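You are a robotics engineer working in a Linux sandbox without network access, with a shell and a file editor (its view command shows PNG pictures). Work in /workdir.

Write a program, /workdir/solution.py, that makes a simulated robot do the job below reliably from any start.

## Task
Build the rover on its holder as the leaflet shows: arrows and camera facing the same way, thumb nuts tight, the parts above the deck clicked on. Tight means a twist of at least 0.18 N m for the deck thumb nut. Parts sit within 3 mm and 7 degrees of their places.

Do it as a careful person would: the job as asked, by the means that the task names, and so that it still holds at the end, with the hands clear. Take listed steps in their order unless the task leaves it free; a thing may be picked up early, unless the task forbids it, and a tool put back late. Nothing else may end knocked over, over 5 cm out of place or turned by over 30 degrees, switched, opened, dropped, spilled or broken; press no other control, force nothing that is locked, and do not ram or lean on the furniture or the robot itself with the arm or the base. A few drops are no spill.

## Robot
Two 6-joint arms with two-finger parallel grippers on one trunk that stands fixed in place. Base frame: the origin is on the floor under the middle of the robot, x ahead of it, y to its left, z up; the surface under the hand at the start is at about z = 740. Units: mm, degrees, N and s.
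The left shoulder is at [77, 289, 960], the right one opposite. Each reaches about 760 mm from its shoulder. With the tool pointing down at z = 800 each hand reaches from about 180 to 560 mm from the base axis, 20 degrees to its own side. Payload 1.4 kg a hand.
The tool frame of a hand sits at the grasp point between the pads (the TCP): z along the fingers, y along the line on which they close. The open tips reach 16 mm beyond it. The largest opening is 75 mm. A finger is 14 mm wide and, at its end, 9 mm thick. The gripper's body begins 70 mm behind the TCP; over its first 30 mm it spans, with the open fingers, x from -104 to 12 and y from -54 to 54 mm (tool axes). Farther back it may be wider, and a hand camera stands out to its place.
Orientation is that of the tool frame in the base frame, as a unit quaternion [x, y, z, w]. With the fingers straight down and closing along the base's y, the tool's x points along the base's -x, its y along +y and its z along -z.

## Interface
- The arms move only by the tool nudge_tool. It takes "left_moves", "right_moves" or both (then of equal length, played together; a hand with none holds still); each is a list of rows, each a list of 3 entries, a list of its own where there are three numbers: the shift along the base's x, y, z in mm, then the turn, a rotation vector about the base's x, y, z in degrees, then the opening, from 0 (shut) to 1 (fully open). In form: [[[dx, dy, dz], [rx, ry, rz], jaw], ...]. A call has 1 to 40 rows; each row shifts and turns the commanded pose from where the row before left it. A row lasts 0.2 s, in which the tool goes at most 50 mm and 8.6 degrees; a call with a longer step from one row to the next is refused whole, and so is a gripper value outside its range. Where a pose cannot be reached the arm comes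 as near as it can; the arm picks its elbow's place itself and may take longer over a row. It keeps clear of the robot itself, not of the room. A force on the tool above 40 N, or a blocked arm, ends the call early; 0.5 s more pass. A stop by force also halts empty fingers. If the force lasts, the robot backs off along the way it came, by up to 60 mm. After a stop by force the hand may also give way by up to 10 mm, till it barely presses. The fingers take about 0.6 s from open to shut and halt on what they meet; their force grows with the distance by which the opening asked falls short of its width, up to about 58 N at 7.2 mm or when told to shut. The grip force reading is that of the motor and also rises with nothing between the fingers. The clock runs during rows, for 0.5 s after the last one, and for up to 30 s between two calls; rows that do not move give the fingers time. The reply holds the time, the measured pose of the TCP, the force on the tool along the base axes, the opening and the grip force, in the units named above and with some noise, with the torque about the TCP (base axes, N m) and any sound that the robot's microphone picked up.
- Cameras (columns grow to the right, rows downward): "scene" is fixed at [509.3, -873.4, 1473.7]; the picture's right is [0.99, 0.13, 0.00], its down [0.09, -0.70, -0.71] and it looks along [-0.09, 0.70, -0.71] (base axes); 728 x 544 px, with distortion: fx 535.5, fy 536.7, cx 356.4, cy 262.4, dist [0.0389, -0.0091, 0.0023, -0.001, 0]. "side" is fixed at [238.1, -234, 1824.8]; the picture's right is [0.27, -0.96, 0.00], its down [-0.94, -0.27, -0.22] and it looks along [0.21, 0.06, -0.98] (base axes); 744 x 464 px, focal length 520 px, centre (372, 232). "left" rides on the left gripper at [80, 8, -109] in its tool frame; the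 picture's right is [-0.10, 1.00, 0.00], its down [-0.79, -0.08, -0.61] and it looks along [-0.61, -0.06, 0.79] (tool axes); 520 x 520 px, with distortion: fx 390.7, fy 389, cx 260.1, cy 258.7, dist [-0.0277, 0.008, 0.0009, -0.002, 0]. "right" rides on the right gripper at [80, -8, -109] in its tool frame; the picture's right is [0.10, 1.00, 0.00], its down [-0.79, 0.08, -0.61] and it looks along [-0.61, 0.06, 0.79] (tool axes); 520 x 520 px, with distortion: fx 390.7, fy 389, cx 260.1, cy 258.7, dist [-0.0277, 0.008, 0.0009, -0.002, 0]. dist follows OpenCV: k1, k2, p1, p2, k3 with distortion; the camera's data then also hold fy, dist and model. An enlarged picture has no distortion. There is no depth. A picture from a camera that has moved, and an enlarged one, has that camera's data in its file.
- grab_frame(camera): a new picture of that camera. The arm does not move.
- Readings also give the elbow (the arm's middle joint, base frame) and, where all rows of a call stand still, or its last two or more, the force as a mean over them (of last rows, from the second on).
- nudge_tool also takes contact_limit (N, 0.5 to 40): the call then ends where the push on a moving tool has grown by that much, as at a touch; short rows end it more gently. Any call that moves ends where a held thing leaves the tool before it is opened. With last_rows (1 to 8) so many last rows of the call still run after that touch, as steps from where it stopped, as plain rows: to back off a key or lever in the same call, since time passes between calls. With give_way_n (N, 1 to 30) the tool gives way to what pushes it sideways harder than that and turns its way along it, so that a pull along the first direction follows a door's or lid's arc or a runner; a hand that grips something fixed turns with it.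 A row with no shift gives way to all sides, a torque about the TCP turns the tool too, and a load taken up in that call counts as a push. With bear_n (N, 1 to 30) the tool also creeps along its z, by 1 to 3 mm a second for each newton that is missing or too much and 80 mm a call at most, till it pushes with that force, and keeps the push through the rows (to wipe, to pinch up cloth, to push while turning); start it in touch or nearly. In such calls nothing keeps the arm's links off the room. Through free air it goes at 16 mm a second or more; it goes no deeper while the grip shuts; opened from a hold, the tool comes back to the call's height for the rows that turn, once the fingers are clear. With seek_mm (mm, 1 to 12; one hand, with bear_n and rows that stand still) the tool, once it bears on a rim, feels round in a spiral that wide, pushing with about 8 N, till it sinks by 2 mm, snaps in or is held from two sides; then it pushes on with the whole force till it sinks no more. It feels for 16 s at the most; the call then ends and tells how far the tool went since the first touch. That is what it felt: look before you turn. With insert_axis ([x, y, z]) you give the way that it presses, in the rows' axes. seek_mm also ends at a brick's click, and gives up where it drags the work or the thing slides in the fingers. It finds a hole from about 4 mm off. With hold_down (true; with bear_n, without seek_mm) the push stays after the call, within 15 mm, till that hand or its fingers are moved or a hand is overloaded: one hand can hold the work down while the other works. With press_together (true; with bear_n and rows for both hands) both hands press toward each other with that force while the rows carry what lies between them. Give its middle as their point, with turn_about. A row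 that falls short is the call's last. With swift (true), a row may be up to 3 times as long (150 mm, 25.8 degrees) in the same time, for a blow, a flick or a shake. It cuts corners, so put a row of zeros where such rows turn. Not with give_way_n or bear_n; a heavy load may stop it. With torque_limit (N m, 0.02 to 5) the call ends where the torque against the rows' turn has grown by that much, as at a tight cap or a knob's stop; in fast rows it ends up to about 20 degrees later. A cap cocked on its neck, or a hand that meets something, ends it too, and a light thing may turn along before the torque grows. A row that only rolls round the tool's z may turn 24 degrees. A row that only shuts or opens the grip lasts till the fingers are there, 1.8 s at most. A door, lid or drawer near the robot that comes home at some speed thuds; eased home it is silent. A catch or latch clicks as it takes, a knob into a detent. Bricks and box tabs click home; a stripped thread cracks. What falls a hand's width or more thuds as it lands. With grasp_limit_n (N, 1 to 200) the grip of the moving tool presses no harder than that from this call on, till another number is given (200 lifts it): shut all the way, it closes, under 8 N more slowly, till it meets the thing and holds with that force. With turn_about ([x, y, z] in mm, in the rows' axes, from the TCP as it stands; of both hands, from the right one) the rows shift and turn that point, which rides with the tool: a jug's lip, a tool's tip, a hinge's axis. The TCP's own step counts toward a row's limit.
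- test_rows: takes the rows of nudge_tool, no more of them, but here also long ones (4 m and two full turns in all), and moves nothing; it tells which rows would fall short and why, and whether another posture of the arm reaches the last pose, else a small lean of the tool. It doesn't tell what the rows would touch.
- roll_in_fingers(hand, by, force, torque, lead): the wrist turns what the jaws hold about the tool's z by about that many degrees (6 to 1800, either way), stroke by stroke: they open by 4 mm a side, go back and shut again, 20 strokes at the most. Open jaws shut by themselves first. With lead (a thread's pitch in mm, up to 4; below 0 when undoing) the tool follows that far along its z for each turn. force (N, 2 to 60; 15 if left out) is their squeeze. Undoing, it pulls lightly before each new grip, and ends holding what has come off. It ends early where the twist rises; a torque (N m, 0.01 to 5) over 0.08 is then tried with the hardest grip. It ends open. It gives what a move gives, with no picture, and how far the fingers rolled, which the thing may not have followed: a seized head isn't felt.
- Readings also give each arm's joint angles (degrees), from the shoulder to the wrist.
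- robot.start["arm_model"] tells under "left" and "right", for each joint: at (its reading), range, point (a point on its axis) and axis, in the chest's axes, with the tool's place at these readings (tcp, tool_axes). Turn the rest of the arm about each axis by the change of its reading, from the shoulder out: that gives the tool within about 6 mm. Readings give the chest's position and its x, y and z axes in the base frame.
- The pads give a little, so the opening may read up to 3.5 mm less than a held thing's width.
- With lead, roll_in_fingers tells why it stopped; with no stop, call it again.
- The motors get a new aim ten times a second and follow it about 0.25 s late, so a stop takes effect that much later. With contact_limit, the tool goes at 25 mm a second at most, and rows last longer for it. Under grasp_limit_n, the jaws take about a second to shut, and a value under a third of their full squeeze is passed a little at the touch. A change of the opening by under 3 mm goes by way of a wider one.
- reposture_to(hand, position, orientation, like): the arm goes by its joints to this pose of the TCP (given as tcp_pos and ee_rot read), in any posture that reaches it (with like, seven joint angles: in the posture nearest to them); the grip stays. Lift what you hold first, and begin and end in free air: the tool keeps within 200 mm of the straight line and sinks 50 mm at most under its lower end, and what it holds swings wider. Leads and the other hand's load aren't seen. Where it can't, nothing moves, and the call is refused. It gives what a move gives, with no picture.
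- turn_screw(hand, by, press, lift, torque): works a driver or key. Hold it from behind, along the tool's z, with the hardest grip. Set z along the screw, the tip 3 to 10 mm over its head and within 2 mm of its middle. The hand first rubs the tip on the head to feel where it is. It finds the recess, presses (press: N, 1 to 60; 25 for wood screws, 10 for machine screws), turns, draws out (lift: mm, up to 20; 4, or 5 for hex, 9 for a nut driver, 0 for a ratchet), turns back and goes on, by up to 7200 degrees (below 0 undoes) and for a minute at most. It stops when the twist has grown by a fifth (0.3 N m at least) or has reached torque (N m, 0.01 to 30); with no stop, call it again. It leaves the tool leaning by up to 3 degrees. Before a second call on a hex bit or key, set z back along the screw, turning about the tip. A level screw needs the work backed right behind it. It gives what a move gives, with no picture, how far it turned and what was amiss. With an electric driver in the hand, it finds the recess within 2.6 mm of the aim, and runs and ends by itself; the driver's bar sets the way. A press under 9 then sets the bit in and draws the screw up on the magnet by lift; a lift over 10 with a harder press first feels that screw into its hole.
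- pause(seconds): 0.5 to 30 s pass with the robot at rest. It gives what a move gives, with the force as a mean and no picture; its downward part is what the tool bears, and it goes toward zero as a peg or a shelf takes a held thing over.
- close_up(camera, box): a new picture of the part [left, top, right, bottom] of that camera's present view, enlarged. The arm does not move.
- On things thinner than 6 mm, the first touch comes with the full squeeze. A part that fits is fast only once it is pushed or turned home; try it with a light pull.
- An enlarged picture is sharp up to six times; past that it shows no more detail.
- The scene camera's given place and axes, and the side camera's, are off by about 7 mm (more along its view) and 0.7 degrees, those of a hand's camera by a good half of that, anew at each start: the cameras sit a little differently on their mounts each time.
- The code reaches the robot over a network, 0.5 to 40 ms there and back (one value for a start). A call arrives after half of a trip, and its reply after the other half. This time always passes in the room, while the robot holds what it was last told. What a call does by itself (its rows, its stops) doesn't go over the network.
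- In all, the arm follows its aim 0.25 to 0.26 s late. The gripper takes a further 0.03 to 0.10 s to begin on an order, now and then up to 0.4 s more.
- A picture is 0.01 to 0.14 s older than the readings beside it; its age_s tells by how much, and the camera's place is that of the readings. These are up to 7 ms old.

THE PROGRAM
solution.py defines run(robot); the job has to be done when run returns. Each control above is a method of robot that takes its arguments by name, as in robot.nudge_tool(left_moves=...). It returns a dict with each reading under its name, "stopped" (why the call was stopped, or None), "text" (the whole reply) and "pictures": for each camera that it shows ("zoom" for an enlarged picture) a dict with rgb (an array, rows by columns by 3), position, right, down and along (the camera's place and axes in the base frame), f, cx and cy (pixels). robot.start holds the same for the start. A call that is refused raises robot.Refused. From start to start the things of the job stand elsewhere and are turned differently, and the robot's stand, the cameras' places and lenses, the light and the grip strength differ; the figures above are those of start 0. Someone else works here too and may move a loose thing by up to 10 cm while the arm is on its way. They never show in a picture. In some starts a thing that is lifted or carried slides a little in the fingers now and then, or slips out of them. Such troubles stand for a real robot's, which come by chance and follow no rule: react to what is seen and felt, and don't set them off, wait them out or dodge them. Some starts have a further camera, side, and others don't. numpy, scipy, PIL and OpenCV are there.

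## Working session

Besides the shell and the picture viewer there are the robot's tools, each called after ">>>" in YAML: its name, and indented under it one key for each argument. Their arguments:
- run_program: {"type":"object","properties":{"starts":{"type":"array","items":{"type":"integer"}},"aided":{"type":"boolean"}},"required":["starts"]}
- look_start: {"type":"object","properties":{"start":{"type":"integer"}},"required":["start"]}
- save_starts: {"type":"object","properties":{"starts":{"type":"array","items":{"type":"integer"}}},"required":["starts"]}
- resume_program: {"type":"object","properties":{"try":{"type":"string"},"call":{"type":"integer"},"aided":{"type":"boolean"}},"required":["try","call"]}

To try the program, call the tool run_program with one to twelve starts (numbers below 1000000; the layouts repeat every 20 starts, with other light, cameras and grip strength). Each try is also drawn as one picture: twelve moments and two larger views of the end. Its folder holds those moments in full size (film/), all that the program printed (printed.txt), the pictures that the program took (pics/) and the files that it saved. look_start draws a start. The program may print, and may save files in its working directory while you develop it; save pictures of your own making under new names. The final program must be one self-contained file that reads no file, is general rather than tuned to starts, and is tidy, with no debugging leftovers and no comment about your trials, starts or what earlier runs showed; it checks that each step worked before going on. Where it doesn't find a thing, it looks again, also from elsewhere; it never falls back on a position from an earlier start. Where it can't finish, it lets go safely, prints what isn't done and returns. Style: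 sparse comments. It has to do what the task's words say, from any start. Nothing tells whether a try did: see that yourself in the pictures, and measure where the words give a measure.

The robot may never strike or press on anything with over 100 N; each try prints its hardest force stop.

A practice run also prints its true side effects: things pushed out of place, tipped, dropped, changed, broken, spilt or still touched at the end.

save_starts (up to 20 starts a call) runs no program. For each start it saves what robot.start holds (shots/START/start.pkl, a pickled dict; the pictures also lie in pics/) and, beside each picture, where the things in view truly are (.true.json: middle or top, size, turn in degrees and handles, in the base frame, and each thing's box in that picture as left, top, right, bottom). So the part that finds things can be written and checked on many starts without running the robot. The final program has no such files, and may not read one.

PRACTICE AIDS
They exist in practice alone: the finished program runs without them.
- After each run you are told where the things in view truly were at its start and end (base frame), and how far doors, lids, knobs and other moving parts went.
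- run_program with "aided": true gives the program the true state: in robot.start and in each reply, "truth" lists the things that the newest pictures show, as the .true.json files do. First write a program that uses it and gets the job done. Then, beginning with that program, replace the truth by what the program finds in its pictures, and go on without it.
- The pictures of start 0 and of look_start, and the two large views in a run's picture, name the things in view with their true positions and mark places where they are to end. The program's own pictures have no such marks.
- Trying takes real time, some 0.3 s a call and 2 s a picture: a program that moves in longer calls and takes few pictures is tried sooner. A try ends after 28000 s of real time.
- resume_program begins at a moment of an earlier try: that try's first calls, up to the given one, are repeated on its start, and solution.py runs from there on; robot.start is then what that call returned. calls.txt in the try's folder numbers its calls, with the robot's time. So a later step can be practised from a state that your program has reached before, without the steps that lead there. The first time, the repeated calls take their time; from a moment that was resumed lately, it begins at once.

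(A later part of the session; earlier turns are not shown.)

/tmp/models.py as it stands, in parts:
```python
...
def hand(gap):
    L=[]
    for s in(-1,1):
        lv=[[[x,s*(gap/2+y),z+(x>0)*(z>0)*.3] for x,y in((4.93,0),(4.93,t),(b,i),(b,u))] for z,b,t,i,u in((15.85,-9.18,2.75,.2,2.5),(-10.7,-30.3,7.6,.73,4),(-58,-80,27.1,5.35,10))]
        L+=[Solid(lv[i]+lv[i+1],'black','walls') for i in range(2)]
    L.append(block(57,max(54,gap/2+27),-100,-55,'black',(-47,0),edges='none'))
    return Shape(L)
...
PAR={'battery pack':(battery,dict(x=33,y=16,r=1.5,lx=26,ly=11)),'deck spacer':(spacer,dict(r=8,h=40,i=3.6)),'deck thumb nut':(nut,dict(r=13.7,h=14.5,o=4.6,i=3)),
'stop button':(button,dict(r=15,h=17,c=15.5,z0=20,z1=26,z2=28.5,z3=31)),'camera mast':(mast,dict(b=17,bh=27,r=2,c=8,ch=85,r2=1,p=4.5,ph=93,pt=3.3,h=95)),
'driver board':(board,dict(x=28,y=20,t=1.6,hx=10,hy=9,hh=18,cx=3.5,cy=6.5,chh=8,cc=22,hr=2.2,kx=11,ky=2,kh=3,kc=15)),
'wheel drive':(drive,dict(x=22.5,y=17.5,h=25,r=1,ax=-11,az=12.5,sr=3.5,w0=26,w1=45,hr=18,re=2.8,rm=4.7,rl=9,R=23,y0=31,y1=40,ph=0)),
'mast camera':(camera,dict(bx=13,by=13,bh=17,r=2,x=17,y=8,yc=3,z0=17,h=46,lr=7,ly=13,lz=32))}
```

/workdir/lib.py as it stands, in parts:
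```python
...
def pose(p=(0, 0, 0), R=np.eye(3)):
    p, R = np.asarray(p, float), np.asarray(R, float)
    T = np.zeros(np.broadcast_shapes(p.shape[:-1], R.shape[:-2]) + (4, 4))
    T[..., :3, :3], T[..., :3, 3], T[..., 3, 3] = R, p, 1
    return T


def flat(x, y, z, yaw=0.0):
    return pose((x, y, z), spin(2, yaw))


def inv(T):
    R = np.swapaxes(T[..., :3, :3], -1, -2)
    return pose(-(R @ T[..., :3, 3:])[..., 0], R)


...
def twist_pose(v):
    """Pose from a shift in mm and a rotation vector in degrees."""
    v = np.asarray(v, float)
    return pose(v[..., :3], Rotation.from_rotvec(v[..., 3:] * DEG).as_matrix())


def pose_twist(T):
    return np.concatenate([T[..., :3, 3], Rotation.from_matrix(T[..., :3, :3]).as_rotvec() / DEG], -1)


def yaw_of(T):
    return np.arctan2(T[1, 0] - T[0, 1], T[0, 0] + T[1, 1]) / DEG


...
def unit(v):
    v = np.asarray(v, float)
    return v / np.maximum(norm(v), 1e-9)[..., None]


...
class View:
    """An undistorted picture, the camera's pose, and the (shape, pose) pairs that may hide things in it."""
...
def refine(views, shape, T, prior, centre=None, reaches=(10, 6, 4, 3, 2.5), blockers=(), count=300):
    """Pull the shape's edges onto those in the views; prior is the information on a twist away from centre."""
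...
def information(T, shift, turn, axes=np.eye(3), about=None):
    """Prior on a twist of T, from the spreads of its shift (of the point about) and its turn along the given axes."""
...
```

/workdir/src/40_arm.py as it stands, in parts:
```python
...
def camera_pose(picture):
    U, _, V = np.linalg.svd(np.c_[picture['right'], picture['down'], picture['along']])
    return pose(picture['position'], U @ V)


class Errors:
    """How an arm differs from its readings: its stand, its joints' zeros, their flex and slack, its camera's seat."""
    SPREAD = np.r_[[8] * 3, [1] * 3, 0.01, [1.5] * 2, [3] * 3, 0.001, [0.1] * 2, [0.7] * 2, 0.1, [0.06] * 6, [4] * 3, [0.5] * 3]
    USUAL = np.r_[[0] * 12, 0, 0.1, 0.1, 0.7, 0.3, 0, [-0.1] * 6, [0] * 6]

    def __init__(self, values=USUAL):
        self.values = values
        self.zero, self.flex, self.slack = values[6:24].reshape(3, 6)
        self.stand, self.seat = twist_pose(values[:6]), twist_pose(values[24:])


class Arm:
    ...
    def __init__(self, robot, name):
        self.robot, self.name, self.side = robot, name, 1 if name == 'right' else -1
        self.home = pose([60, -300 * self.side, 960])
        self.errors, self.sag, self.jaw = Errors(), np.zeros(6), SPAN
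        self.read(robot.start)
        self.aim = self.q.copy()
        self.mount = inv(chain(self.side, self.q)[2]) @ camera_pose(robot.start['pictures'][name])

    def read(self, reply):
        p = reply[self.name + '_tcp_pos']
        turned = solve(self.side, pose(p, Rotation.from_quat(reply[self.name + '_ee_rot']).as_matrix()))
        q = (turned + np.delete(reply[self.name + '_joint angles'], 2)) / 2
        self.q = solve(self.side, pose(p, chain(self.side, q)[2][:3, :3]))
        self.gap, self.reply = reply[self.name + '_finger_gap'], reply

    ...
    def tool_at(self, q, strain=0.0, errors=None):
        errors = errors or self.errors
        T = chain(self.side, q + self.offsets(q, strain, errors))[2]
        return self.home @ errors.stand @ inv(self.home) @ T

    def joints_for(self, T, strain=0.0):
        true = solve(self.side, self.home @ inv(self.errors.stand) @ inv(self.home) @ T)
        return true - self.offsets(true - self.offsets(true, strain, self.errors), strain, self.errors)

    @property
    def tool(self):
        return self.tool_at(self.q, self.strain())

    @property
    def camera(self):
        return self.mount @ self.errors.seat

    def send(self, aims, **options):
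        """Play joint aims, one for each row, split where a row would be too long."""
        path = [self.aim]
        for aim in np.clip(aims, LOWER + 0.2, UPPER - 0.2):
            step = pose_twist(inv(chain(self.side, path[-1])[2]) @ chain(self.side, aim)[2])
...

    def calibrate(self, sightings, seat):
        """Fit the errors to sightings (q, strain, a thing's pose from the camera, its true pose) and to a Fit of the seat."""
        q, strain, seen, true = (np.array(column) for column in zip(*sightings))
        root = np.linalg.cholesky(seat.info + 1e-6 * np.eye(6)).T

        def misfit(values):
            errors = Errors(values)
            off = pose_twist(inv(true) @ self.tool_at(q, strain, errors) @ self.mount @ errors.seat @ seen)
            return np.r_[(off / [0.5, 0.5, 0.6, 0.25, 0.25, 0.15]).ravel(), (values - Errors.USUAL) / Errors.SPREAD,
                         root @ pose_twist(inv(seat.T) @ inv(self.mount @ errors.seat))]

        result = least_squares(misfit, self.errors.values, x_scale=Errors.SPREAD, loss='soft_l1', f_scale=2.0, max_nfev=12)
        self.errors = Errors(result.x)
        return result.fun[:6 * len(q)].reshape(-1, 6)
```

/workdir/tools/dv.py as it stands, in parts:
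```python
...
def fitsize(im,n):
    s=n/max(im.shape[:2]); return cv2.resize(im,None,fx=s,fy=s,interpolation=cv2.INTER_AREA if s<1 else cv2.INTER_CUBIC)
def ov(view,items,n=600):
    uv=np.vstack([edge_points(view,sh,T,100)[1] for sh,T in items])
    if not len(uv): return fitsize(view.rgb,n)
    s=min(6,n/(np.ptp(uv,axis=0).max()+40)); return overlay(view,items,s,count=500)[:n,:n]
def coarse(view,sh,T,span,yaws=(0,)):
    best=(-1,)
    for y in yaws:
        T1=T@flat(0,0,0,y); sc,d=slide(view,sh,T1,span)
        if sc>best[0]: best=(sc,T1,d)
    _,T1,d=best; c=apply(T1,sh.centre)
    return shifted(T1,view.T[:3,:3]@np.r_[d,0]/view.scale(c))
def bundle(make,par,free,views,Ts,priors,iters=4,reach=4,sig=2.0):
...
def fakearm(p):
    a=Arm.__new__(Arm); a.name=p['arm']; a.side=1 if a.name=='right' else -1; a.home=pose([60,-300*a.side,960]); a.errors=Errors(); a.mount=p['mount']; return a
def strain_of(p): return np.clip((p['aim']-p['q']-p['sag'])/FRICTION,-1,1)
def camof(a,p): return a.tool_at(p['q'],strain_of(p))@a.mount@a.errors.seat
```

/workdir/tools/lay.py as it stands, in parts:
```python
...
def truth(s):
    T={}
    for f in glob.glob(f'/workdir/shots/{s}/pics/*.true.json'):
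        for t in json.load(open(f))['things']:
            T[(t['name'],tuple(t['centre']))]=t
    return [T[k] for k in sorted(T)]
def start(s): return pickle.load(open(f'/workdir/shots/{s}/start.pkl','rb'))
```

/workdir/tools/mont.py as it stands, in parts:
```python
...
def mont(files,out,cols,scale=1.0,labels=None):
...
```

```bash
cd /workdir; cat /tmp/models.py; cat /tmp/f.py; cat /tmp/d.py; cat solution.py
```

```text
from dv import *
def hand(gap):
    L=[]
    for s in(-1,1):
        lv=[[[x,s*(gap/2+y),z+(x>0)*(z>0)*.3] for x,y in((4.93,0),(4.93,t),(b,i),(b,u))] for z,b,t,i,u in((15.85,-9.18,2.75,.2,2.5),(-10.7,-30.3,7.6,.73,4),(-58,-80,27.1,5.35,10))]
        L+=[Solid(lv[i]+lv[i+1],'black','walls') for i in range(2)]
    L.append(block(57,max(54,gap/2+27),-100,-55,'black',(-47,0),edges='none'))
    return Shape(L)
Y=pose(R=spin(0,-90))  # z -> +y
def battery(p): return Shape([block(p['x'],p['y'],0,24,'green',round_=p['r']),Mark(square(p['lx'],p['ly'],24.05),'white')])
def spacer(p): return Shape([lathe([(p['r'],0),(p['r'],p['h'])],'yellow'),Mark(ring(p['i'],p['h']),'dark')])
def nut(p): return Shape([lathe([(p['r'],0),(p['r'],p['h'])],'black',edges='outline'),Mark(ring(p['o'],p['h']+.05),'brass'),Mark(ring(p['i'],p['h']+.05),'dark')])
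def button(p): return Shape([lathe([(p['r'],0),(p['r'],p['h'])],'yellow'),lathe([(p['c']-1,p['z0']),(p['c'],p['z0']+1),(p['c'],p['z1']),(p['c']*.85,p['z2']),(p['c']*.5,(p['z2']+2*p['z3'])/3),(1,p['z3'])],'red',edges='outline')])
def mast(p): return Shape([block(p['b'],p['b'],0,p['bh'],'grey',round_=p['r']),block(p['c'],p['c'],p['bh']-1,p['ch'],'grey',round_=p['r2']),Solid(np.vstack([square(p['p'],p['p'],p['ch']),square(p['p'],p['p'],p['ph']),square(p['pt'],p['pt'],p['h'])]),'grey')])
def board(p): return Shape([block(p['x'],p['y'],0,p['t'],'green'),block(p['hx'],p['hy'],p['t'],p['hh'],'steel')]+[block(p['cx'],p['cy'],p['t'],p['chh'],'white',(s*p['cc'],0)) for s in(-1,1)]+[Mark(ring(p['hr'],p['t'],(i*22,j*14),16),'dark') for i in(-1,1) for j in(-1,1)]+[block(p['kx'],p['ky'],p['t'],p['kh'],'black',(0,s*p['kc'])) for s in(-1,1)])
def drive(p):
    ax=lambda y:pose((p['ax'],y,p['az']))@Y
    L=[block(p['x'],p['y'],0,p['h'],'black',round_=p['r']),lathe([(p['sr'],p['y']),(p['sr'],p['w0'])],'brass',n=12,edges='walls').moved(ax(0)),lathe([(p['hr'],p['w0']),(p['hr'],p['w1'])],'white',n=24).moved(ax(0))]
    rl=lathe([(p['re'],-p['rl']),(p['rm']*.93+p['re']*.07,-p['rl']*.35),(p['rm']*.93+p['re']*.07,p['rl']*.35),(p['re'],p['rl'])],'black',n=10,edges='outline').moved(pose((p['R'],0,0),spin(0,90)))
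    for k in range(12): L.append(rl.moved(ax(p['y0'] if k%2 else p['y1'])@flat(0,0,0,30*k+p['ph'])))
    return Shape(L)
def camera(p): return Shape([block(p['bx'],p['by'],0,p['bh'],'black',round_=p['r']),block(p['x'],p['y'],p['z0'],p['h'],'black',(0,p['yc']),round_=p['r']),lathe([(p['lr'],-p['ly']),(p['lr'],p['yc']-p['y'])],'black',n=20).moved(pose((0,0,p['lz']))@Y)])
PAR={'battery pack':(battery,dict(x=33,y=16,r=1.5,lx=26,ly=11)),'deck spacer':(spacer,dict(r=8,h=40,i=3.6)),'deck thumb nut':(nut,dict(r=13.7,h=14.5,o=4.6,i=3)),
'stop button':(button,dict(r=15,h=17,c=15.5,z0=20,z1=26,z2=28.5,z3=31)),'camera mast':(mast,dict(b=17,bh=27,r=2,c=8,ch=85,r2=1,p=4.5,ph=93,pt=3.3,h=95)),
'driver board':(board,dict(x=28,y=20,t=1.6,hx=10,hy=9,hh=18,cx=3.5,cy=6.5,chh=8,cc=22,hr=2.2,kx=11,ky=2,kh=3,kc=15)),
'wheel drive':(drive,dict(x=22.5,y=17.5,h=25,r=1,ax=-11,az=12.5,sr=3.5,w0=26,w1=45,hr=18,re=2.8,rm=4.7,rl=9,R=23,y0=31,y1=40,ph=0)),
'mast camera':(camera,dict(bx=13,by=13,bh=17,r=2,x=17,y=8,yc=3,z0=17,h=46,lr=7,ly=13,lz=32))}
exec(open('/tmp/models.py').read())
cal=pickle.load(open('/tmp/cal2.pkl','rb')); L=pickle.load(open('runs/014_start1/log.pkl','rb')); A={}
for h in('left','right'):
    P=[p for p in L if p['arm']==h and p['tag']=='fing']; a=fakearm(P[0]); T=inv(a.mount); info=0
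    for n,p in enumerate(P):
        v=View(p,np.eye(4)); sh=hand(p['gap'])
        T1=coarse(v,sh,inv(a.mount),20)
        f=refine([v],sh,T1,information(T1,4,.5,about=a.mount[:3,3]),inv(a.mount)); print(h,p['gap'],round(f.found,2),pose_twist(inv(a.mount)@inv(f.T)))
        if n==0: seat=f
    r=a.calibrate(cal['014_start1',h][1],seat); print(np.sqrt((r**2).mean(0)),a.errors.values[24:]); A[h]=a
V=[(p['tag'],View(p,camof(A[p['arm']],p),[(hand(p['gap']),A[p['arm']].tool_at(p['q'],strain_of(p)))]),p.get('truth')) for p in L]
pickle.dump(V,open('/tmp/V.pkl','wb'))
from dv import *
import time
sh=chassis(CH); out={}
for run,T0 in(('014_start1',flat(454,-130,768,-90)),('014_start8',flat(454,-230,768,-90))):
    L=pickle.load(open(f'runs/{run}/log.pkl','rb'))
    for h in('left','right'):
        P=[p for p in L if p['arm']==h and p['tag']=='chassis']; a=fakearm(P[0]); S=[]; no=Fit(inv(a.mount),np.zeros((6,6)),0,0)
        for k,p in enumerate(P):
            v=MV(p,camof(a,p)); v.mask=darkmask(p['rgb'])
            T=coarse(v,sh,T0,80,(-6,-3,0,3,6))
            f=refine([v],sh,T,information(T,10,3),reaches=(14,10,8,6,4,3,2.5))
            if f.found>.65: S.append((p['q'],strain_of(p),inv(v.T)@f.T,T0)); t=time.time(); r=a.calibrate(S,no)
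            print(round(f.found,2),pose_twist(inv(T0)@f.T),end=' | ' if k%2==0 else '\n')
        print('\n',run,h,'rms',np.sqrt((r**2).mean(0)),round(time.time()-t,2)); print(a.errors.values.reshape(5,6)); out[run,h]=a.errors.values,S
pickle.dump(out,open('/tmp/cal2.pkl','wb'))
import sys,pickle; sys.path[:0]=['/workdir','/workdir/tools']
from lib import *
from lay import truth
import os
np.set_printoptions(suppress=True,precision=2,linewidth=170)
def spread(Q,n,q0):
    W=np.array([1,1,1,1.5,1.5,.7]); out=[Q[np.argmin(norm((Q-q0)*W))]]
    while len(out)<n: out.append(Q[np.argmax(np.min([norm((Q-o)*W) for o in out],0))])
    R=[out.pop(0)]
    while out: R.append(out.pop(int(np.argmin([norm((o-R[-1])*W) for o in out]))))
    return R
def run(robot):
    s=int(os.getcwd().split('start')[-1]); tr=truth(s%20); pics=[]
    arms={h:Arm(robot,h) for h in('left','right')}
    park={h:np.array([-30,5,100,75,90,-30.]) for h in arms}
    for h,a in arms.items(): a.go(park[h])
    def shot(a,tag,*k,**kw):
        p=a.snap(*k); pics.append(dict(p,arm=a.name,tag=tag,q=a.q.copy(),aim=a.aim.copy(),sag=a.sag.copy(),gap=a.gap,mount=a.mount,**kw))
    def safe(a,Q,z):
        T=a.tool_at(Q); low=apply(T,[[0,46,16],[0,-46,16],[80,0,-95],[-104,54,-60],[-104,-54,-60]])
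        return Q[(low[...,2].min(1)>z)&(low[...,0].max(1)<600+low[...,2].min(1)-800)]
    def move(a,q):
        m=np.linspace(a.q,q,12); z=a.tool_at(m)[:,2,3].min()
        a.go(q,hold=4)
    ch=[t for t in tr if 'chassis' in t['name']][0]
    for h,a in arms.items():
        c=np.r_[ch['centre'][:2],770]
        Q=safe(a,np.vstack([a.vantages(c,d,(10,25,38),rise=5) for d in(260,320)]),870)
        for q in spread(Q,9,a.q): move(a,q); shot(a,'chassis',c,135)
        if s==1:
            for t in tr:
                c=np.array(t['centre']); 
                if (c[1]>0)!=(h=='left') or 'chassis' in t['name']: continue
                if 'spacer' in t['name'] and c[1]!=301 or 'nut' in t['name'] and c[0]!=512 or 'drive'==t['name'][-5:] and c[0]==625: continue
                big='rover deck' in t['name']
                Q=safe(a,np.vstack([a.vantages(c,d,(10,30,50),(-30,0,30)) for d in((230,260) if big else (220,260,320))]),855)
                print(t['name'],len(Q))
                if len(Q):
                  for q in spread(Q,min(len(Q),5),a.q): move(a,q); shot(a,t['name'],c,max(t['size'])*.5+12 if not big else 125,truth=t)
        T=pose((470,420 if h=='left' else -560,960),spin(2,-60 if h=='left' else 60)@spin(1,-0)@np.diag([-1.,1,-1]))
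        T=pose((380,250 if h=='left' else -500,950),np.diag([-1.,1,-1])@spin(1,15)); move(a,a.joints_for(T))
        for g in(75,45,20): a.set_jaw(g,3); shot(a,'fing')
        a.jaw=75; a.go(park[h])
    pickle.dump(pics,open('log.pkl','wb'))
```

```bash
cd /workdir; mkdir -p dev; cp /tmp/models.py /tmp/f.py /tmp/d.py /tmp/cal2.pkl dev/; ls -la /tmp/*.pkl; df -h /workdir /tmp | cat; ls v | head -50; cat tools/lay.py tools/mont.py; cat shots/0/pics/000_scene.true.json | head -c 3000
```

```text
-rw-r--r-- 1 agent agent 57636779 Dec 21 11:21 /tmp/V.pkl
-rw-r--r-- 1 agent agent   304541 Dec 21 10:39 /tmp/cal.pkl
-rw-r--r-- 1 agent agent    13382 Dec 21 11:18 /tmp/cal2.pkl
Filesystem      Size  Used Avail Use% Mounted on
/dev/vda        252G  2.0G   80G   3% /
/dev/vda        252G  2.0G   80G   3% /
a.png
b.png
c.png
import json,glob,pickle
def truth(s):
    T={}
    for f in glob.glob(f'/workdir/shots/{s}/pics/*.true.json'):
        for t in json.load(open(f))['things']:
            T[(t['name'],tuple(t['centre']))]=t
    return [T[k] for k in sorted(T)]
def start(s): return pickle.load(open(f'/workdir/shots/{s}/start.pkl','rb'))
import sys
from PIL import Image, ImageDraw
def mont(files,out,cols,scale=1.0,labels=None):
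    ims=[Image.open(f).convert('RGB') if isinstance(f,str) else Image.fromarray(f) for f in files]
    ims=[i.resize((int(i.width*scale),int(i.height*scale)),Image.LANCZOS) for i in ims]
    w=max(i.width for i in ims);h=max(i.height for i in ims)
    rows=(len(ims)+cols-1)//cols
    M=Image.new('RGB',(w*cols,h*rows))
    d=ImageDraw.Draw(M)
    for k,i in enumerate(ims):
        M.paste(i,(k%cols*w,k//cols*h))
        t=labels[k] if labels else (files[k][-28:] if isinstance(files[k],str) else str(k))
        d.text((k%cols*w+3,k//cols*h+3),t,fill=(255,0,255))
    M.save(out)
if __name__=='__main__':
    mont(sys.argv[4:],sys.argv[1],int(sys.argv[2]),float(sys.argv[3]))
{"time_s": 0.0, "things": [{"name": "wheel drive", "centre": [602.0, -36.0, 762.0], "size": [66.0, 62.0, 56.0], "yaw": 57.0, "tilt": 19, "foot_top_z": [725.0, 799.0], "box": [441, 212, 475, 254]}, {"name": "wheel drive", "centre": [769.0, 126.0, 762.0], "size": [66.0, 62.0, 56.0], "yaw": 153.0, "tilt": 19, "foot_top_z": [725.0, 799.0], "box": [512, 174, 545, 199]}, {"name": "wheel drive", "centre": [491.0, 265.0, 762.0], "size": [66.0, 62.0, 56.0], "yaw": -90.0, "tilt": 19, "foot_top_z": [725.0, 799.0], "box": [397, 138, 422, 163]}, {"name": "battery pack", "centre": [438.0, 43.0, 752.0], "size": [66.0, 32.0, 24.0], "yaw": 3.0, "tilt": 0, "foot_top_z": [740.0, 764.0], "box": [364, 197, 395, 215]}, {"name": "deck spacer", "centre": [351.0, 230.0, 760.0], "size": [16.0, 16.0, 40.0], "yaw": -176.0, "tilt": 0, "foot_top_z": [740.0, 780.0], "box": [348, 144, 355, 162]}, {"name": "deck spacer", "centre": [403.0, 236.0, 760.0], "size": [16.0, 16.0, 40.0], "yaw": -6.0, "tilt": 0, "foot_top_z": [740.0, 780.0], "box": [370, 144, 376, 162]}, {"name": "deck spacer", "centre": [315.0, -41.0, 760.0], "size": [16.0, 16.0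, 40.0], "yaw": -93.0, "tilt": 0, "foot_top_z": [740.0, 780.0], "box": [312, 214, 320, 234]}, {"name": "rover deck", "centre": [420.0, -382.0, 754.0], "size": [229.0, 198.0, 27.0], "yaw": -90.0, "tilt": 0, "foot_top_z": [740.0, 767.0], "box": [276, 319, 406, 439]}, {"name": "deck thumb nut", "centre": [424.0, 120.0, 747.0], "size": [28.0, 28.0, 15.0], "yaw": -153.0, "tilt": 0, "foot_top_z": [740.0, 755.0], "box": [370, 180, 383, 191]}, {"name": "deck thumb nut", "centre": [628.0, 153.0, 747.0], "size": [28.0, 28.0, 15.0], "yaw": -157.0, "tilt": 0, "foot_top_z": [740.0, 755.0], "box": [460, 178, 473, 190]}, {"name": "deck thumb nut", "centre": [356.0, 163.0, 747.0], "size": [28.0, 28.0, 15.0], "yaw": 174.0, "tilt": 0, "foot_top_z": [740.0, 755.0], "box": [344, 167, 356, 178]}, {"name": "driver board", "centre": [381.0, -216.0, 749.0], "size": [56.0, 40.0, 18.0], "yaw": -120.0, "tilt": 0, "foot_top_z": [740.0, 758.0], "box": [317, 281, 352, 310]}, {"name": "camera mast", "centre": [581.0, -304.0, 787.0], "size": [34.0, 34.0, 95.0], "yaw": 101.0, "tilt": 0, "foot_top_z": [740.0, 835.0], "box": [431, 306, 456, 354]}, {"name": "mast camera", "centre": [601.0, -439.0, 763.0], "size": [34.0, 27.0, 46.0], "yaw": 86.0, "tilt": 0, "foot_top_z": [740.0, 786.0], "box": [446, 391, 468, 427]}, {"name": "stop button", "centre": [536.0, -547.0, 755.0], "size": [31.0, 31.0, 31.0], "yaw": -112.0, "tilt": 0, "foot_top_z": [740.0, 771.0], "box": [397, 464, 421, 495]}, {"name": "rover chassis", "centre": [450.0, -130.0, 793.0], "size": [229.0, 198.0, 59.0], "yaw": -90.0, "tilt": 0, "foot_top_z": [764.0, 823.0], "box": [322, 210, 430, 302]}]}
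```

View /workdir/start0/pics/000_scene.png

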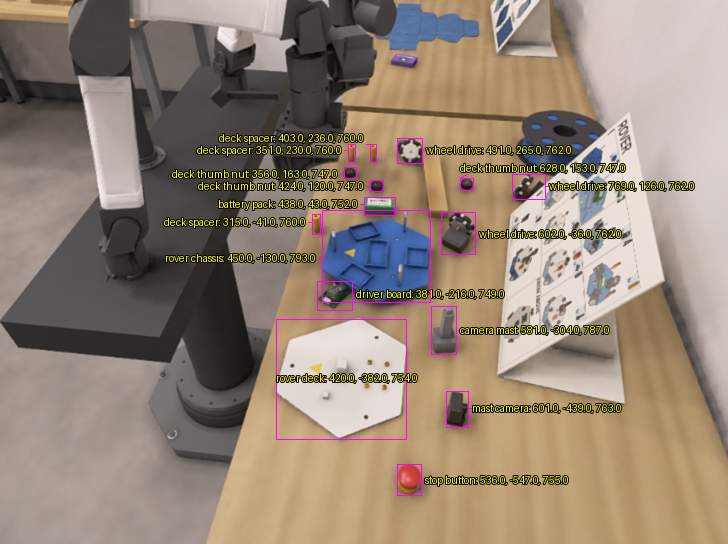

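```bash
cd /workdir; cat > /tmp/a.py <<'E'
from lay import *
ab={'wheel drive':'D','battery pack':'B','deck spacer':'S','rover deck':'K','deck thumb nut':'N','driver board':'P','camera mast':'M','mast camera':'C','stop button':'U','rover chassis':'H'}
for s in range(20):
    T=sorted(truth(s),key=lambda t:'HBDSKNUPMC'.index(ab.get(t['name'],'H')))
    print(s,' '.join(f"{ab.get(t['name'],t['name'])}({t['centre'][0]:.0f},{t['centre'][1]:.0f}"+(f",{t['yaw']:.0f}" if ab.get(t['name']) in 'HBDKPMC' else '')+(f",t{t['tilt']}" if ab.get(t['name'])=='D' and t['tilt']!=19 else '')+')' for t in T))
E
./py /tmp/a.py
```

```text
0 H(450,-130,-90) B(438,43,3) D(491,265,-90) D(602,-36,57) D(769,126,153) S(315,-41) S(351,230) S(403,236) K(420,-382,-90) N(356,163) N(424,120) N(628,153) U(536,-547) P(381,-216,-120) M(581,-304,101) C(601,-439,86)
1 H(450,-130,-90) B(402,150,-96) D(471,313,142) D(505,175,-18) D(625,325,27) S(321,-143) S(381,301) S(456,93) K(425,-425,-84) N(339,24) N(512,20) N(697,-167) U(532,-590) P(614,-277,63) M(605,-375,-7) C(726,-422,-168)
2 H(450,-130,-90) B(415,70,-79) D(512,142,122) D(528,253,96) D(671,217,17) S(413,224) S(429,315) S(515,325) K(433,-439,-21) N(349,43) N(360,-21) N(510,18) U(648,-427) P(600,-33,-153) M(727,-415,-103) C(658,-315,120)Traceback (most recent call last):
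  File "/tmp/a.py", line 5, in <module>
    print(s,' '.join(f"{ab.get(t['name'],t['name'])}({t['centre'][0]:.0f},{t['centre'][1]:.0f}"+(f",{t['yaw']:.0f}" if ab.get(t['name']) in 'HBDKPMC' else '')+(f",t{t['tilt']}" if ab.get(t['name'])=='D' and t['tilt']!=19 else '')+')' for t in T))
            ~~~~~~~~^^^^^^^^^^^^^^^^^^^^^^^^^^^^^^^^^^^^^^^^^^^^^^^^^^^^^^^^^^^^^^^^^^^^^^^^^^^^^^^^^^^^^^^^^^^^^^^^^^^^^^^^^^^^^^^^^^^^^^^^^^^^^^^^^^^^^^^^^^^^^^^^^^^^^^^^^^^^^^^^^^^^^^^^^^^^^^^^^^^^^^^^^^^^^^^^^^^^^^^^^^^^^^^^^^^^^^^^^^^^^^^^^
  File "/tmp/a.py", line 5, in <genexpr>
    print(s,' '.join(f"{ab.get(t['name'],t['name'])}({t['centre'][0]:.0f},{t['centre'][1]:.0f}"+(f",{t['yaw']:.0f}" if ab.get(t['name']) in 'HBDKPMC' else '')+(f",t{t['tilt']}" if ab.get(t['name'])=='D' and t['tilt']!=19 else '')+')' for t in T))
                                                                                                                       ^^^^^^^^^^^^^^^^^^^^^^^^^^^^^^
TypeError: 'in <string>' requires string as left operand, not NoneType
```

```bash
cd /workdir; cat > /tmp/a.py <<'E'
from dv import *
V=pickle.load(open('/tmp/V.pkl','rb'))
idx=[9,11,14,16,19,21,24,25,26,27,28,29,46,48,51,53,56,62,63,64]
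mont([fitsize(V[i][1].rgb,380) for i in idx],'v/a.png',5,1,[str(i) for i in idx])
E
./py /tmp/a.py
```

```text
(no output)
```

View /workdir/v/a.png

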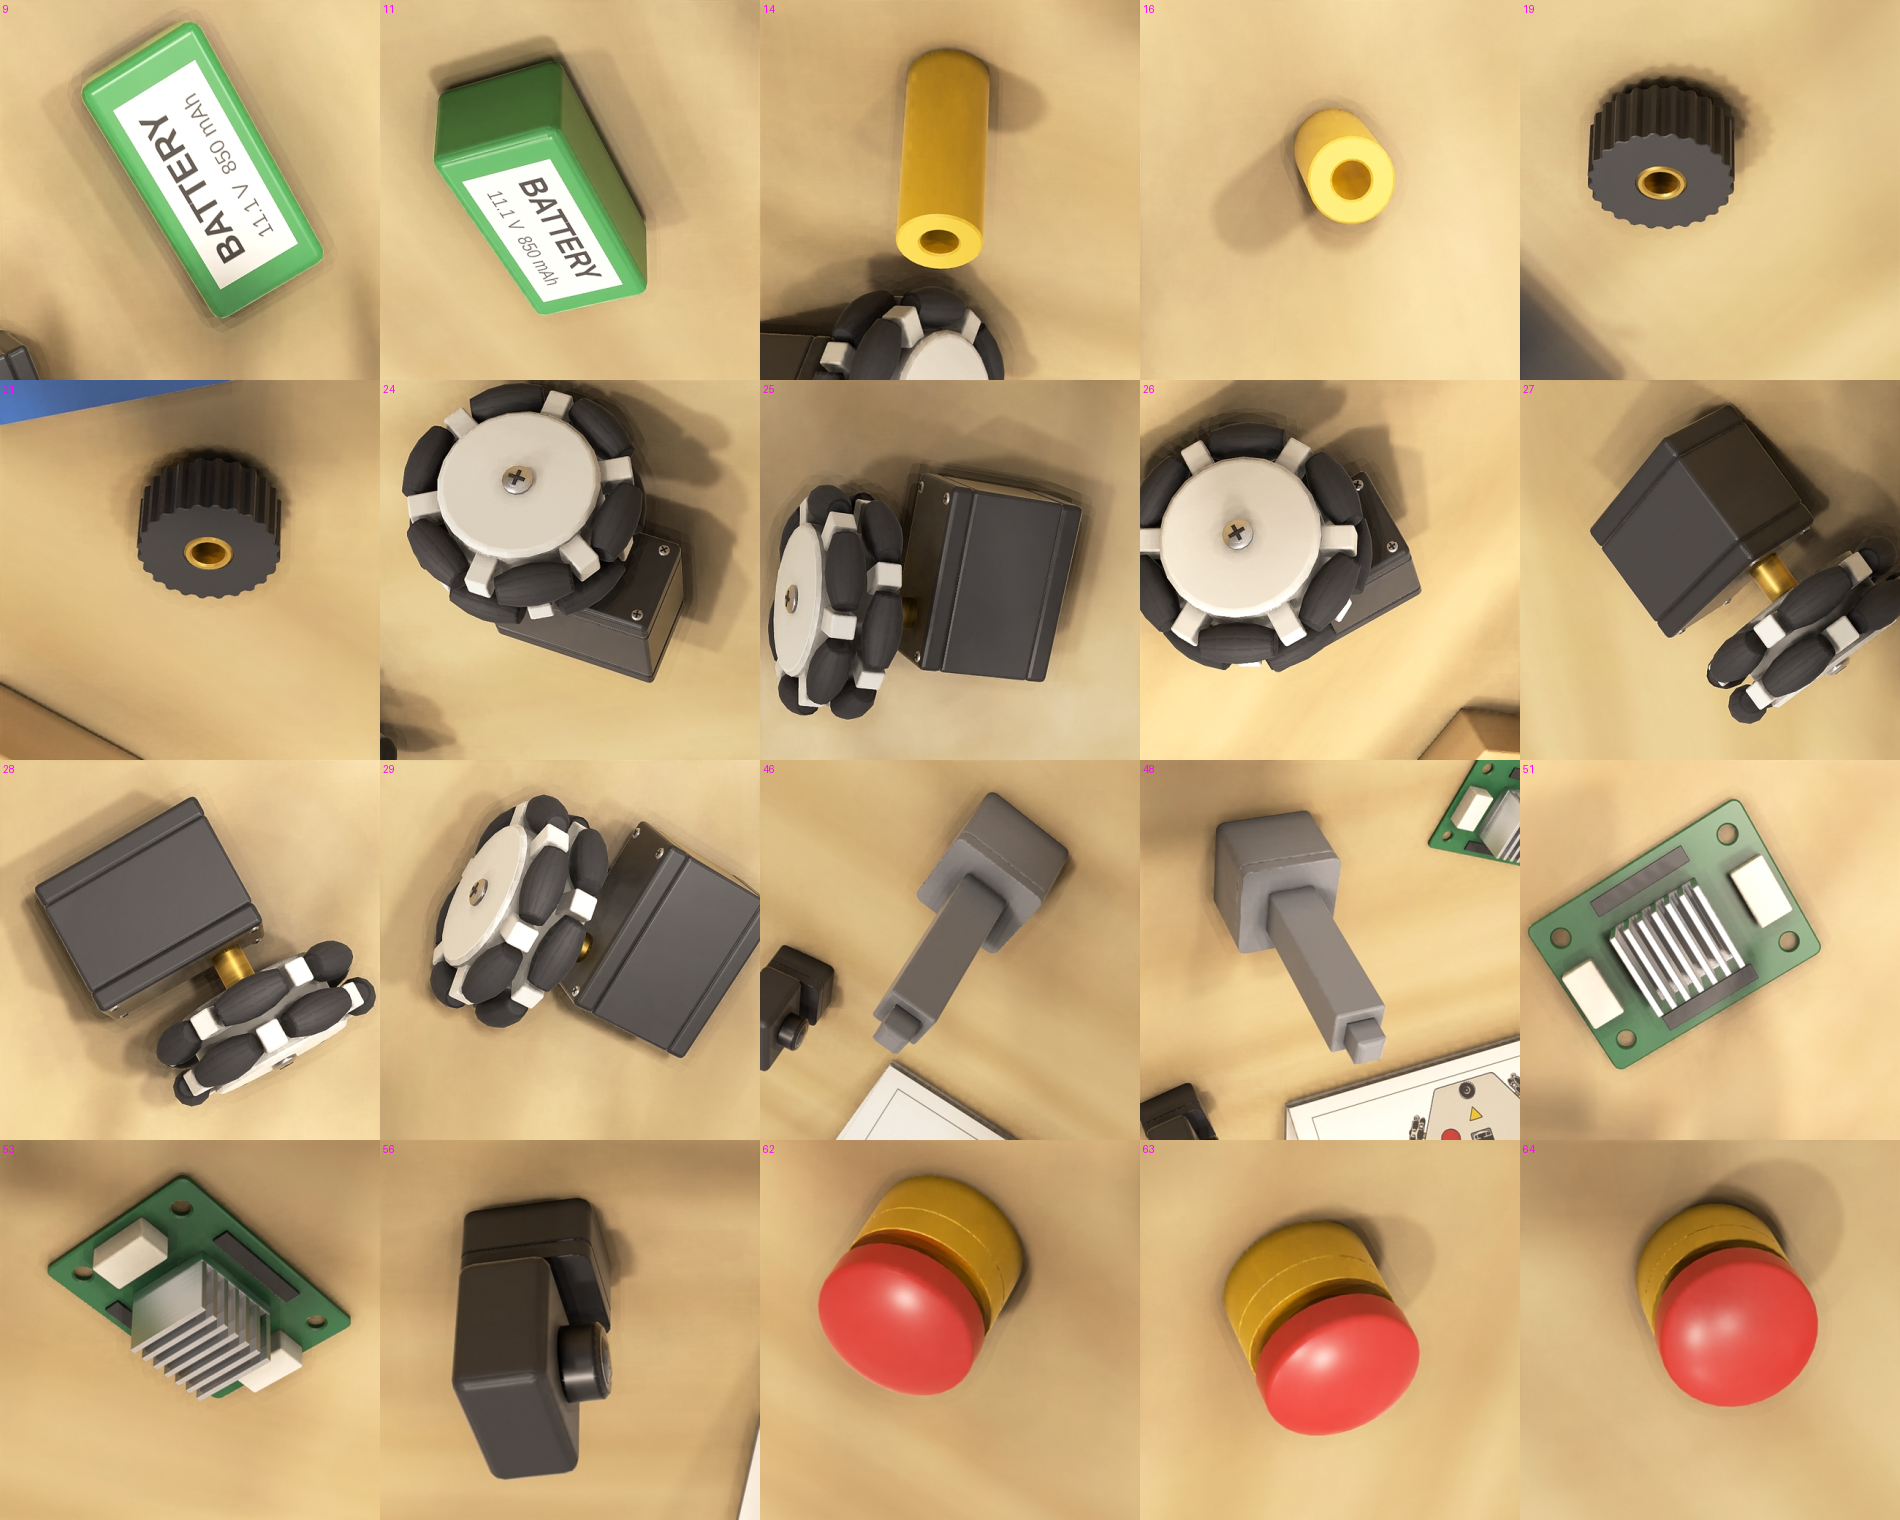

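```bash
cd /workdir; cat > /tmp/a.py <<'E'
from lay import *
ab={'wheel drive':'D','battery pack':'B','deck spacer':'S','rover deck':'K','deck thumb nut':'N','driver board':'P','camera mast':'M','mast camera':'C','stop button':'U','rover chassis':'H'}
for s in range(20):
    T=sorted(truth(s),key=lambda t:'HBDSKNUPMC'.index(ab.get(t['name'],'H')))
    print(s,' '.join(f"{ab.get(t['name'],t['name'])}({t['centre'][0]:.0f},{t['centre'][1]:.0f}"+(f",{t['yaw']:.0f}" if ab.get(t['name'],'x') in 'HDKC' else '')+(f",t{t['tilt']}" if ab.get(t['name'])=='D' and t['tilt']!=19 else '')+')' for t in T))
E
./py /tmp/a.py
```

```text
0 H(450,-130,-90) B(438,43) D(491,265,-90) D(602,-36,57) D(769,126,153) S(315,-41) S(351,230) S(403,236) K(420,-382,-90) N(356,163) N(424,120) N(628,153) U(536,-547) P(381,-216) M(581,-304) C(601,-439,86)
1 H(450,-130,-90) B(402,150) D(471,313,142) D(505,175,-18) D(625,325,27) S(321,-143) S(381,301) S(456,93) K(425,-425,-84) N(339,24) N(512,20) N(697,-167) U(532,-590) P(614,-277) M(605,-375) C(726,-422,-168)
2 H(450,-130,-90) B(415,70) D(512,142,122) D(528,253,96) D(671,217,17) S(413,224) S(429,315) S(515,325) K(433,-439,-21) N(349,43) N(360,-21) N(510,18) U(648,-427) P(600,-33) M(727,-415) C(658,-315,120)
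3 servo driver box(394,690) B(311,-84) D(478,14,-6) D(545,186,142,t31) D(589,-274,166) S(275,-10) S(356,36) S(690,64) K(386,-483,-87) N(277,151) N(346,127) N(522,266) U(735,-569) P(567,-363) M(541,-556) C(486,-717,138)
4 H(438,14,-135) B(668,164) D(532,-119,-58) D(538,275,-37) D(714,57,137,t0) S(440,199) S(594,85) S(704,219) K(258,-172,-135) N(365,147) N(630,215) N(702,300) U(436,-225) P(215,-429) M(426,-447) C(337,-385,-55)
5 H(450,-130,-90) B(562,338) D(509,196,-112) D(656,-51,-17) D(664,162,36,t6) S(325,-131) S(432,220) S(533,98) K(389,-399,13) N(329,109) N(380,158) N(423,362) U(516,-557) P(601,-251) M(613,-410) C(565,-443,85)
6 wheel rest(595,93) B(422,293) D(540,115,104,t34) D(569,314,-75) D(643,-48,-171) S(332,-4) S(371,96) S(399,223) K(442,-445,-99) N(339,-146) N(383,-66) N(387,145) U(612,-369) P(599,-180) M(672,-187) C(603,-492,-147)
7 H(450,-130,-90) B(452,40) D(504,151,146) D(638,328,-131) D(759,128,-91) S(354,275) S(408,150) S(419,320) K(406,-397,-88) N(353,179) N(527,278) N(533,21) U(641,-479) P(580,-331) M(485,-591) C(649,-63,-116)
8 H(450,-230,-90) B(489,-49) D(408,254,-89) D(509,117,145) D(698,14,-23) S(320,-256) S(331,14) S(417,187) K(405,-577,-179) N(347,92) N(380,23) N(584,255) U(433,-425) P(522,-425) M(594,-128) C(578,-687,-137)
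9 H(450,-130,-90) B(422,175) D(438,381,151) D(539,375,63) D(647,140,3,t0) S(382,97) S(420,51) S(562,181) K(441,-372,2) N(339,245) N(434,-5) N(509,91) U(640,-543) P(548,-3) M(644,-429) C(617,-264,-6)
10 H(450,-130,-90) B(338,35) D(516,73,57) D(529,222,13) D(593,375,14) S(327,-196) S(404,239) S(443,77) K(477,-408,85) N(462,284) N(570,294) N(778,145) U(660,-398) P(619,-215) M(753,-494) C(490,-620,41)
11 H(450,-130,-90) B(352,228) D(421,324,13) D(506,79,-51) D(668,193,-1) S(351,144) S(422,23) S(533,209) K(435,-394,-100) N(361,-3) N(398,170) N(534,285) U(640,-229) P(354,-163) M(699,-430) C(633,-166,-34)
12 H(450,-130,-90) B(471,89) D(450,225,-8) D(599,141,-176,t0) D(605,56,-176,t0) S(534,50) S(585,-229) S(682,169) K(487,-379,-10) N(334,113) N(397,45) N(407,305) U(454,-596) P(569,-82) M(351,-538) C(709,-394,-53)
13 H(450,-130,-90) B(417,74) D(440,235,-71) D(622,-104,119) D(680,179,-157) S(316,-102) S(333,356) S(488,50) K(431,-470,-91) N(402,140) N(442,5) N(491,102) U(578,-556) P(618,-258) M(665,-571) C(576,-448,-175)
14 servo driver box(394,740) B(349,206) D(551,131,179,t0) D(618,-59,2) D(622,230,-68,t36) S(396,86) S(506,240) S(635,46) K(396,-436,-91) N(293,-109) N(375,11) N(467,32) U(566,-531) P(542,-276) M(652,-582) C(680,-492,41)
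15 H(400,-180,-90) B(352,171) D(334,297,51) D(514,39,-141,t8) D(537,263,115) S(320,-15) S(607,-5) S(685,114) K(427,-457,108) N(270,82) N(371,26) N(640,64) U(606,-460) P(576,-181) M(551,-261) C(413,-657,90)
16 B(515,45) D(446,255,-102) D(617,48,-177,t0) D(621,-93,29) S(367,165) S(381,55) S(645,263) K(426,-411,-103) N(435,169) N(453,83) N(589,333) U(654,-473) P(622,-230) M(713,-395) C(468,-672,-73)
17 H(450,-130,-90) B(496,32) D(441,224,0) D(445,327,-22) D(642,135,17,t6) S(305,65) S(370,254) S(415,107) K(420,-430,-92) N(365,88) N(428,-29) N(639,-35) U(497,-588) P(606,-320) M(432,-588) C(657,-445,34)
18 H(400,-180,-90) B(371,29) D(533,293,21) D(562,49,177,t0) D(570,-261,89) S(454,92) S(465,45) S(723,108) K(365,-514,91) N(308,150) N(357,-61) N(370,198) U(593,-528) P(310,-220) M(555,-178) C(620,-356,-32)
19 H(450,-130,-90) B(631,-175) D(382,304,-100) D(511,152,34) D(623,272,-32,t0) S(302,-92) S(333,41) S(413,193) K(514,-433,-90) N(401,125) N(492,271) N(511,53) U(729,-395) P(606,-16) M(660,-373) C(658,-307,129)
```

```bash
cd /workdir; python3 - <<'E'
import re
s=open('src/40_arm.py').read()
s=s.replace('''its stand, its joints' zeros, their flex and slack, its camera's seat."""''','''its stand, its joints' zeros, their flex and slack, its fingers' place."""''')
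s=s.replace("[0.06] * 6, [4] * 3, [0.5] * 3]","[0.06] * 6, [2] * 3, [0.3] * 3]")
s=s.replace("self.stand, self.seat = twist_pose","self.stand, self.tip = twist_pose")
s=s.replace("""camera_pose(robot.start['pictures'][name])
""","""camera_pose(robot.start['pictures'][name])
        self.camera = self.mount
""")
s=s.replace("inv(self.home) @ T\n\n    def joints_for","inv(self.home) @ T @ errors.tip\n\n    def joints_for")
s=s.replace("inv(self.errors.stand) @ inv(self.home) @ T)","inv(self.errors.stand) @ inv(self.home) @ T @ inv(self.errors.tip))")
s=s.replace("""    @property
    def camera(self):
        return self.mount @ self.errors.seat

""","")
i=s.index("    def calibrate")
s=s[:i]+'''    def calibrate(self, sightings):
        """Fit the errors to sightings: (q, strain, a thing's pose from the camera, its true pose)."""
        q, strain, seen, true = (np.array(column) for column in zip(*sightings))

        def misfit(values):
            off = pose_twist(inv(true) @ self.tool_at(q, strain, Errors(values)) @ self.camera @ seen)
            return np.r_[(off / [0.5, 0.5, 0.6, 0.25, 0.25, 0.15]).ravel(), (values - Errors.USUAL) / Errors.SPREAD]

        result = least_squares(misfit, self.errors.values, x_scale=Errors.SPREAD, loss='soft_l1', f_scale=2.0, max_nfev=12)
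        self.errors = Errors(result.x)
        return result.fun[:6 * len(q)].reshape(-1, 6)
'''
open('src/40_arm.py','w').write(s)
s=open('tools/dv.py').read()
s=s.replace("a.mount=p['mount']; return a","a.mount=a.camera=p['mount']; return a").replace("@a.mount@a.errors.seat","@a.camera")
open('tools/dv.py','w').write(s)
s=open('dev/models.py').read()
s=s.replace("[[[x,s*(gap/2+y),z+(x>0)*(z>0)*.3]","[[[x+1.9,s*(gap/2+y),z-.5+(x>0)*(z>0)*.3]")
open('dev/models.py','w').write(s)
E
cat > dev/f.py <<'E'
exec(open('dev/models.py').read())
cal=pickle.load(open('dev/cal2.pkl','rb')); L=pickle.load(open('runs/014_start1/log.pkl','rb')); A={}
for h in('left','right'):
    P=[p for p in L if p['arm']==h and p['tag']=='fing']; a=fakearm(P[0]); T=inv(a.mount); info=0
    for n,p in enumerate(P):
        v=View(p,np.eye(4)); sh=hand(p['gap'])
        T1=coarse(v,sh,inv(a.mount),20)
        f=refine([v],sh,T1,information(T1,4,.25,about=a.mount[:3,3]),inv(a.mount)); print(h,p['gap'],round(f.found,2),pose_twist(inv(a.mount)@inv(f.T)))
        if n==0: a.camera=inv(f.T)
    r=a.calibrate(cal['014_start1',h][1]); print(np.sqrt((r**2).mean(0)),a.errors.values[24:]); A[h]=a
V=[(p['tag'],View(p,camof(A[p['arm']],p),[(hand(p['gap']),A[p['arm']].tool_at(p['q'],strain_of(p)))]),p.get('truth')) for p in L]
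pickle.dump(V,open('/tmp/V.pkl','wb'))
E
./py dev/f.py
```

```text
left 75.2 0.97 [ 1.1  -1.56 -5.19  0.33 -0.15 -0.25]
left 45.1 0.94 [ 1.   -1.77 -5.24  0.22 -0.11 -0.28]
left 20.5 0.93 [ 1.39 -1.83 -7.25  0.17 -0.27 -0.21]
[0.57 0.83 0.63 0.42 0.66 0.45] [-0.99 -0.14 -0.19 -0.06  0.06 -0.03]
right 74.9 1.0 [ 0.43  2.19 -0.19  0.2  -0.01  0.02]
right 45.2 0.98 [ 0.44  2.22 -1.21  0.15 -0.01  0.01]
right 19.9 0.98 [ 0.56  2.03  0.07  0.13 -0.05  0.03]
[0.74 0.42 0.56 0.35 0.58 0.3 ] [-0.68  0.23  2.66  0.13 -0.24 -0.01]
```

```bash
cd /workdir; cat > dev/fitp.py <<'E'
exec(open('dev/models.py').read())
V=pickle.load(open('/tmp/V.pkl','rb'))
def fitpart(name,idx,T0,free,par=None,rounds=2,yaws=(0,),span=40,level=True,reach=5):
    fn,p=PAR[name]; p=dict(p,**(par or {})); views=[V[i][1] for i in idx]; sh=fn(p)
    Ts=[coarse(v,sh,T0,span,yaws) for v in views]
    Ts=[refine([v],sh,T,information(T,2,1.5),reaches=(12,8,5,4)).T for v,T in zip(views,Ts)]
    for r in range(rounds):
        m=T0@twist_pose(np.median([pose_twist(inv(T0)@T) for T in Ts],0))
        if level: m=flat(m[0,3],m[1,3],740,yaw_of(m))
        C=[pose(T[:3,3]+np.outer(u,u)@(m[:3,3]-T[:3,3]),m[:3,:3]) for T,u in((T,unit(T[:3,3]-v.T[:3,3])) for T,v in zip(Ts,views))]
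        p,Ts=bundle(fn,p,free,views,C,[information(T,1,.4) for T in C],reach=reach,iters=3)
    print(name,m[:3,3],round(yaw_of(m),1),np.array([T[:3,3]-m[:3,3] for T in Ts]).std(0)); sh=fn(p)
    return p,Ts,[ov(v,[(sh,T)],380) for v,T in zip(views,Ts)]
def t0(i,z=740,yaw=0): t=V[i][2]; return flat(t['centre'][0],t['centre'][1],z,t['yaw']+yaw)
E
cat > /tmp/a.py <<'E'
exec(open('dev/fitp.py').read())
ims=[]
for name,idx,free in(('battery pack',range(9,14),'x y r lx ly'),('deck spacer',range(14,19),'r i'),('deck thumb nut',range(19,24),'r h o i'),('stop button',range(62,67),'r h c z0 z1 z2 z3')):
    p,Ts,im=fitpart(name,idx,t0(idx[0]),free.split()); ims+=im
mont(ims,'v/a.png',5)
E
./py /tmp/a.py
```

```text
x=32.29(0.05) y=15.66(0.03) r=2.16(0.07) lx=24.86(0.04) ly=10.96(0.02) res [0.19 0.16 0.53 0.31 0.9 ]
x=32.36(0.05) y=15.71(0.03) r=2.46(0.07) lx=24.83(0.04) ly=10.97(0.02) res [0.28 0.17 0.42 0.25 0.63]
battery pack [398.77 151.68 740.  ] -95.9 [1.2  0.81 0.85]
r=7.96(0.01) i=3.52(0.02) res [0.38 0.19 0.16 0.19 0.15]
r=7.96(0.01) i=3.52(0.02) res [0.38 0.19 0.17 0.19 0.14]
deck spacer [379.46 302.   740.  ] 57.0 [2.02 0.94 1.35]
r=13.85(0.02) h=14.38(0.05) o=4.75(0.02) i=3.22(0.02) res [0.47 0.96 0.44 0.79 0.51]
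r=13.85(0.02) h=14.37(0.05) o=4.75(0.02) i=3.22(0.02) res [0.48 0.94 0.46 0.77 0.48]
deck thumb nut [511.98  21.27 740.  ] -69.5 [0.2  0.45 0.53]
r=15.05(0.02) h=16.24(0.05) c=15.46(0.02) z0=19.79(0.07) z1=26.69(0.05) z2=28.77(0.05) z3=31.29(0.27) res [0.38 0.36 0.33 0.28 0.42]
r=15.07(0.02) h=16.25(0.05) c=15.49(0.02) z0=19.81(0.06) z1=26.73(0.05) z2=28.77(0.05) z3=31.29(2.00) res [0.32 0.33 0.36 0.22 0.4 ]
stop button [ 532.9  -594.74  740.  ] 26.9 [1.04 1.03 0.79]
```

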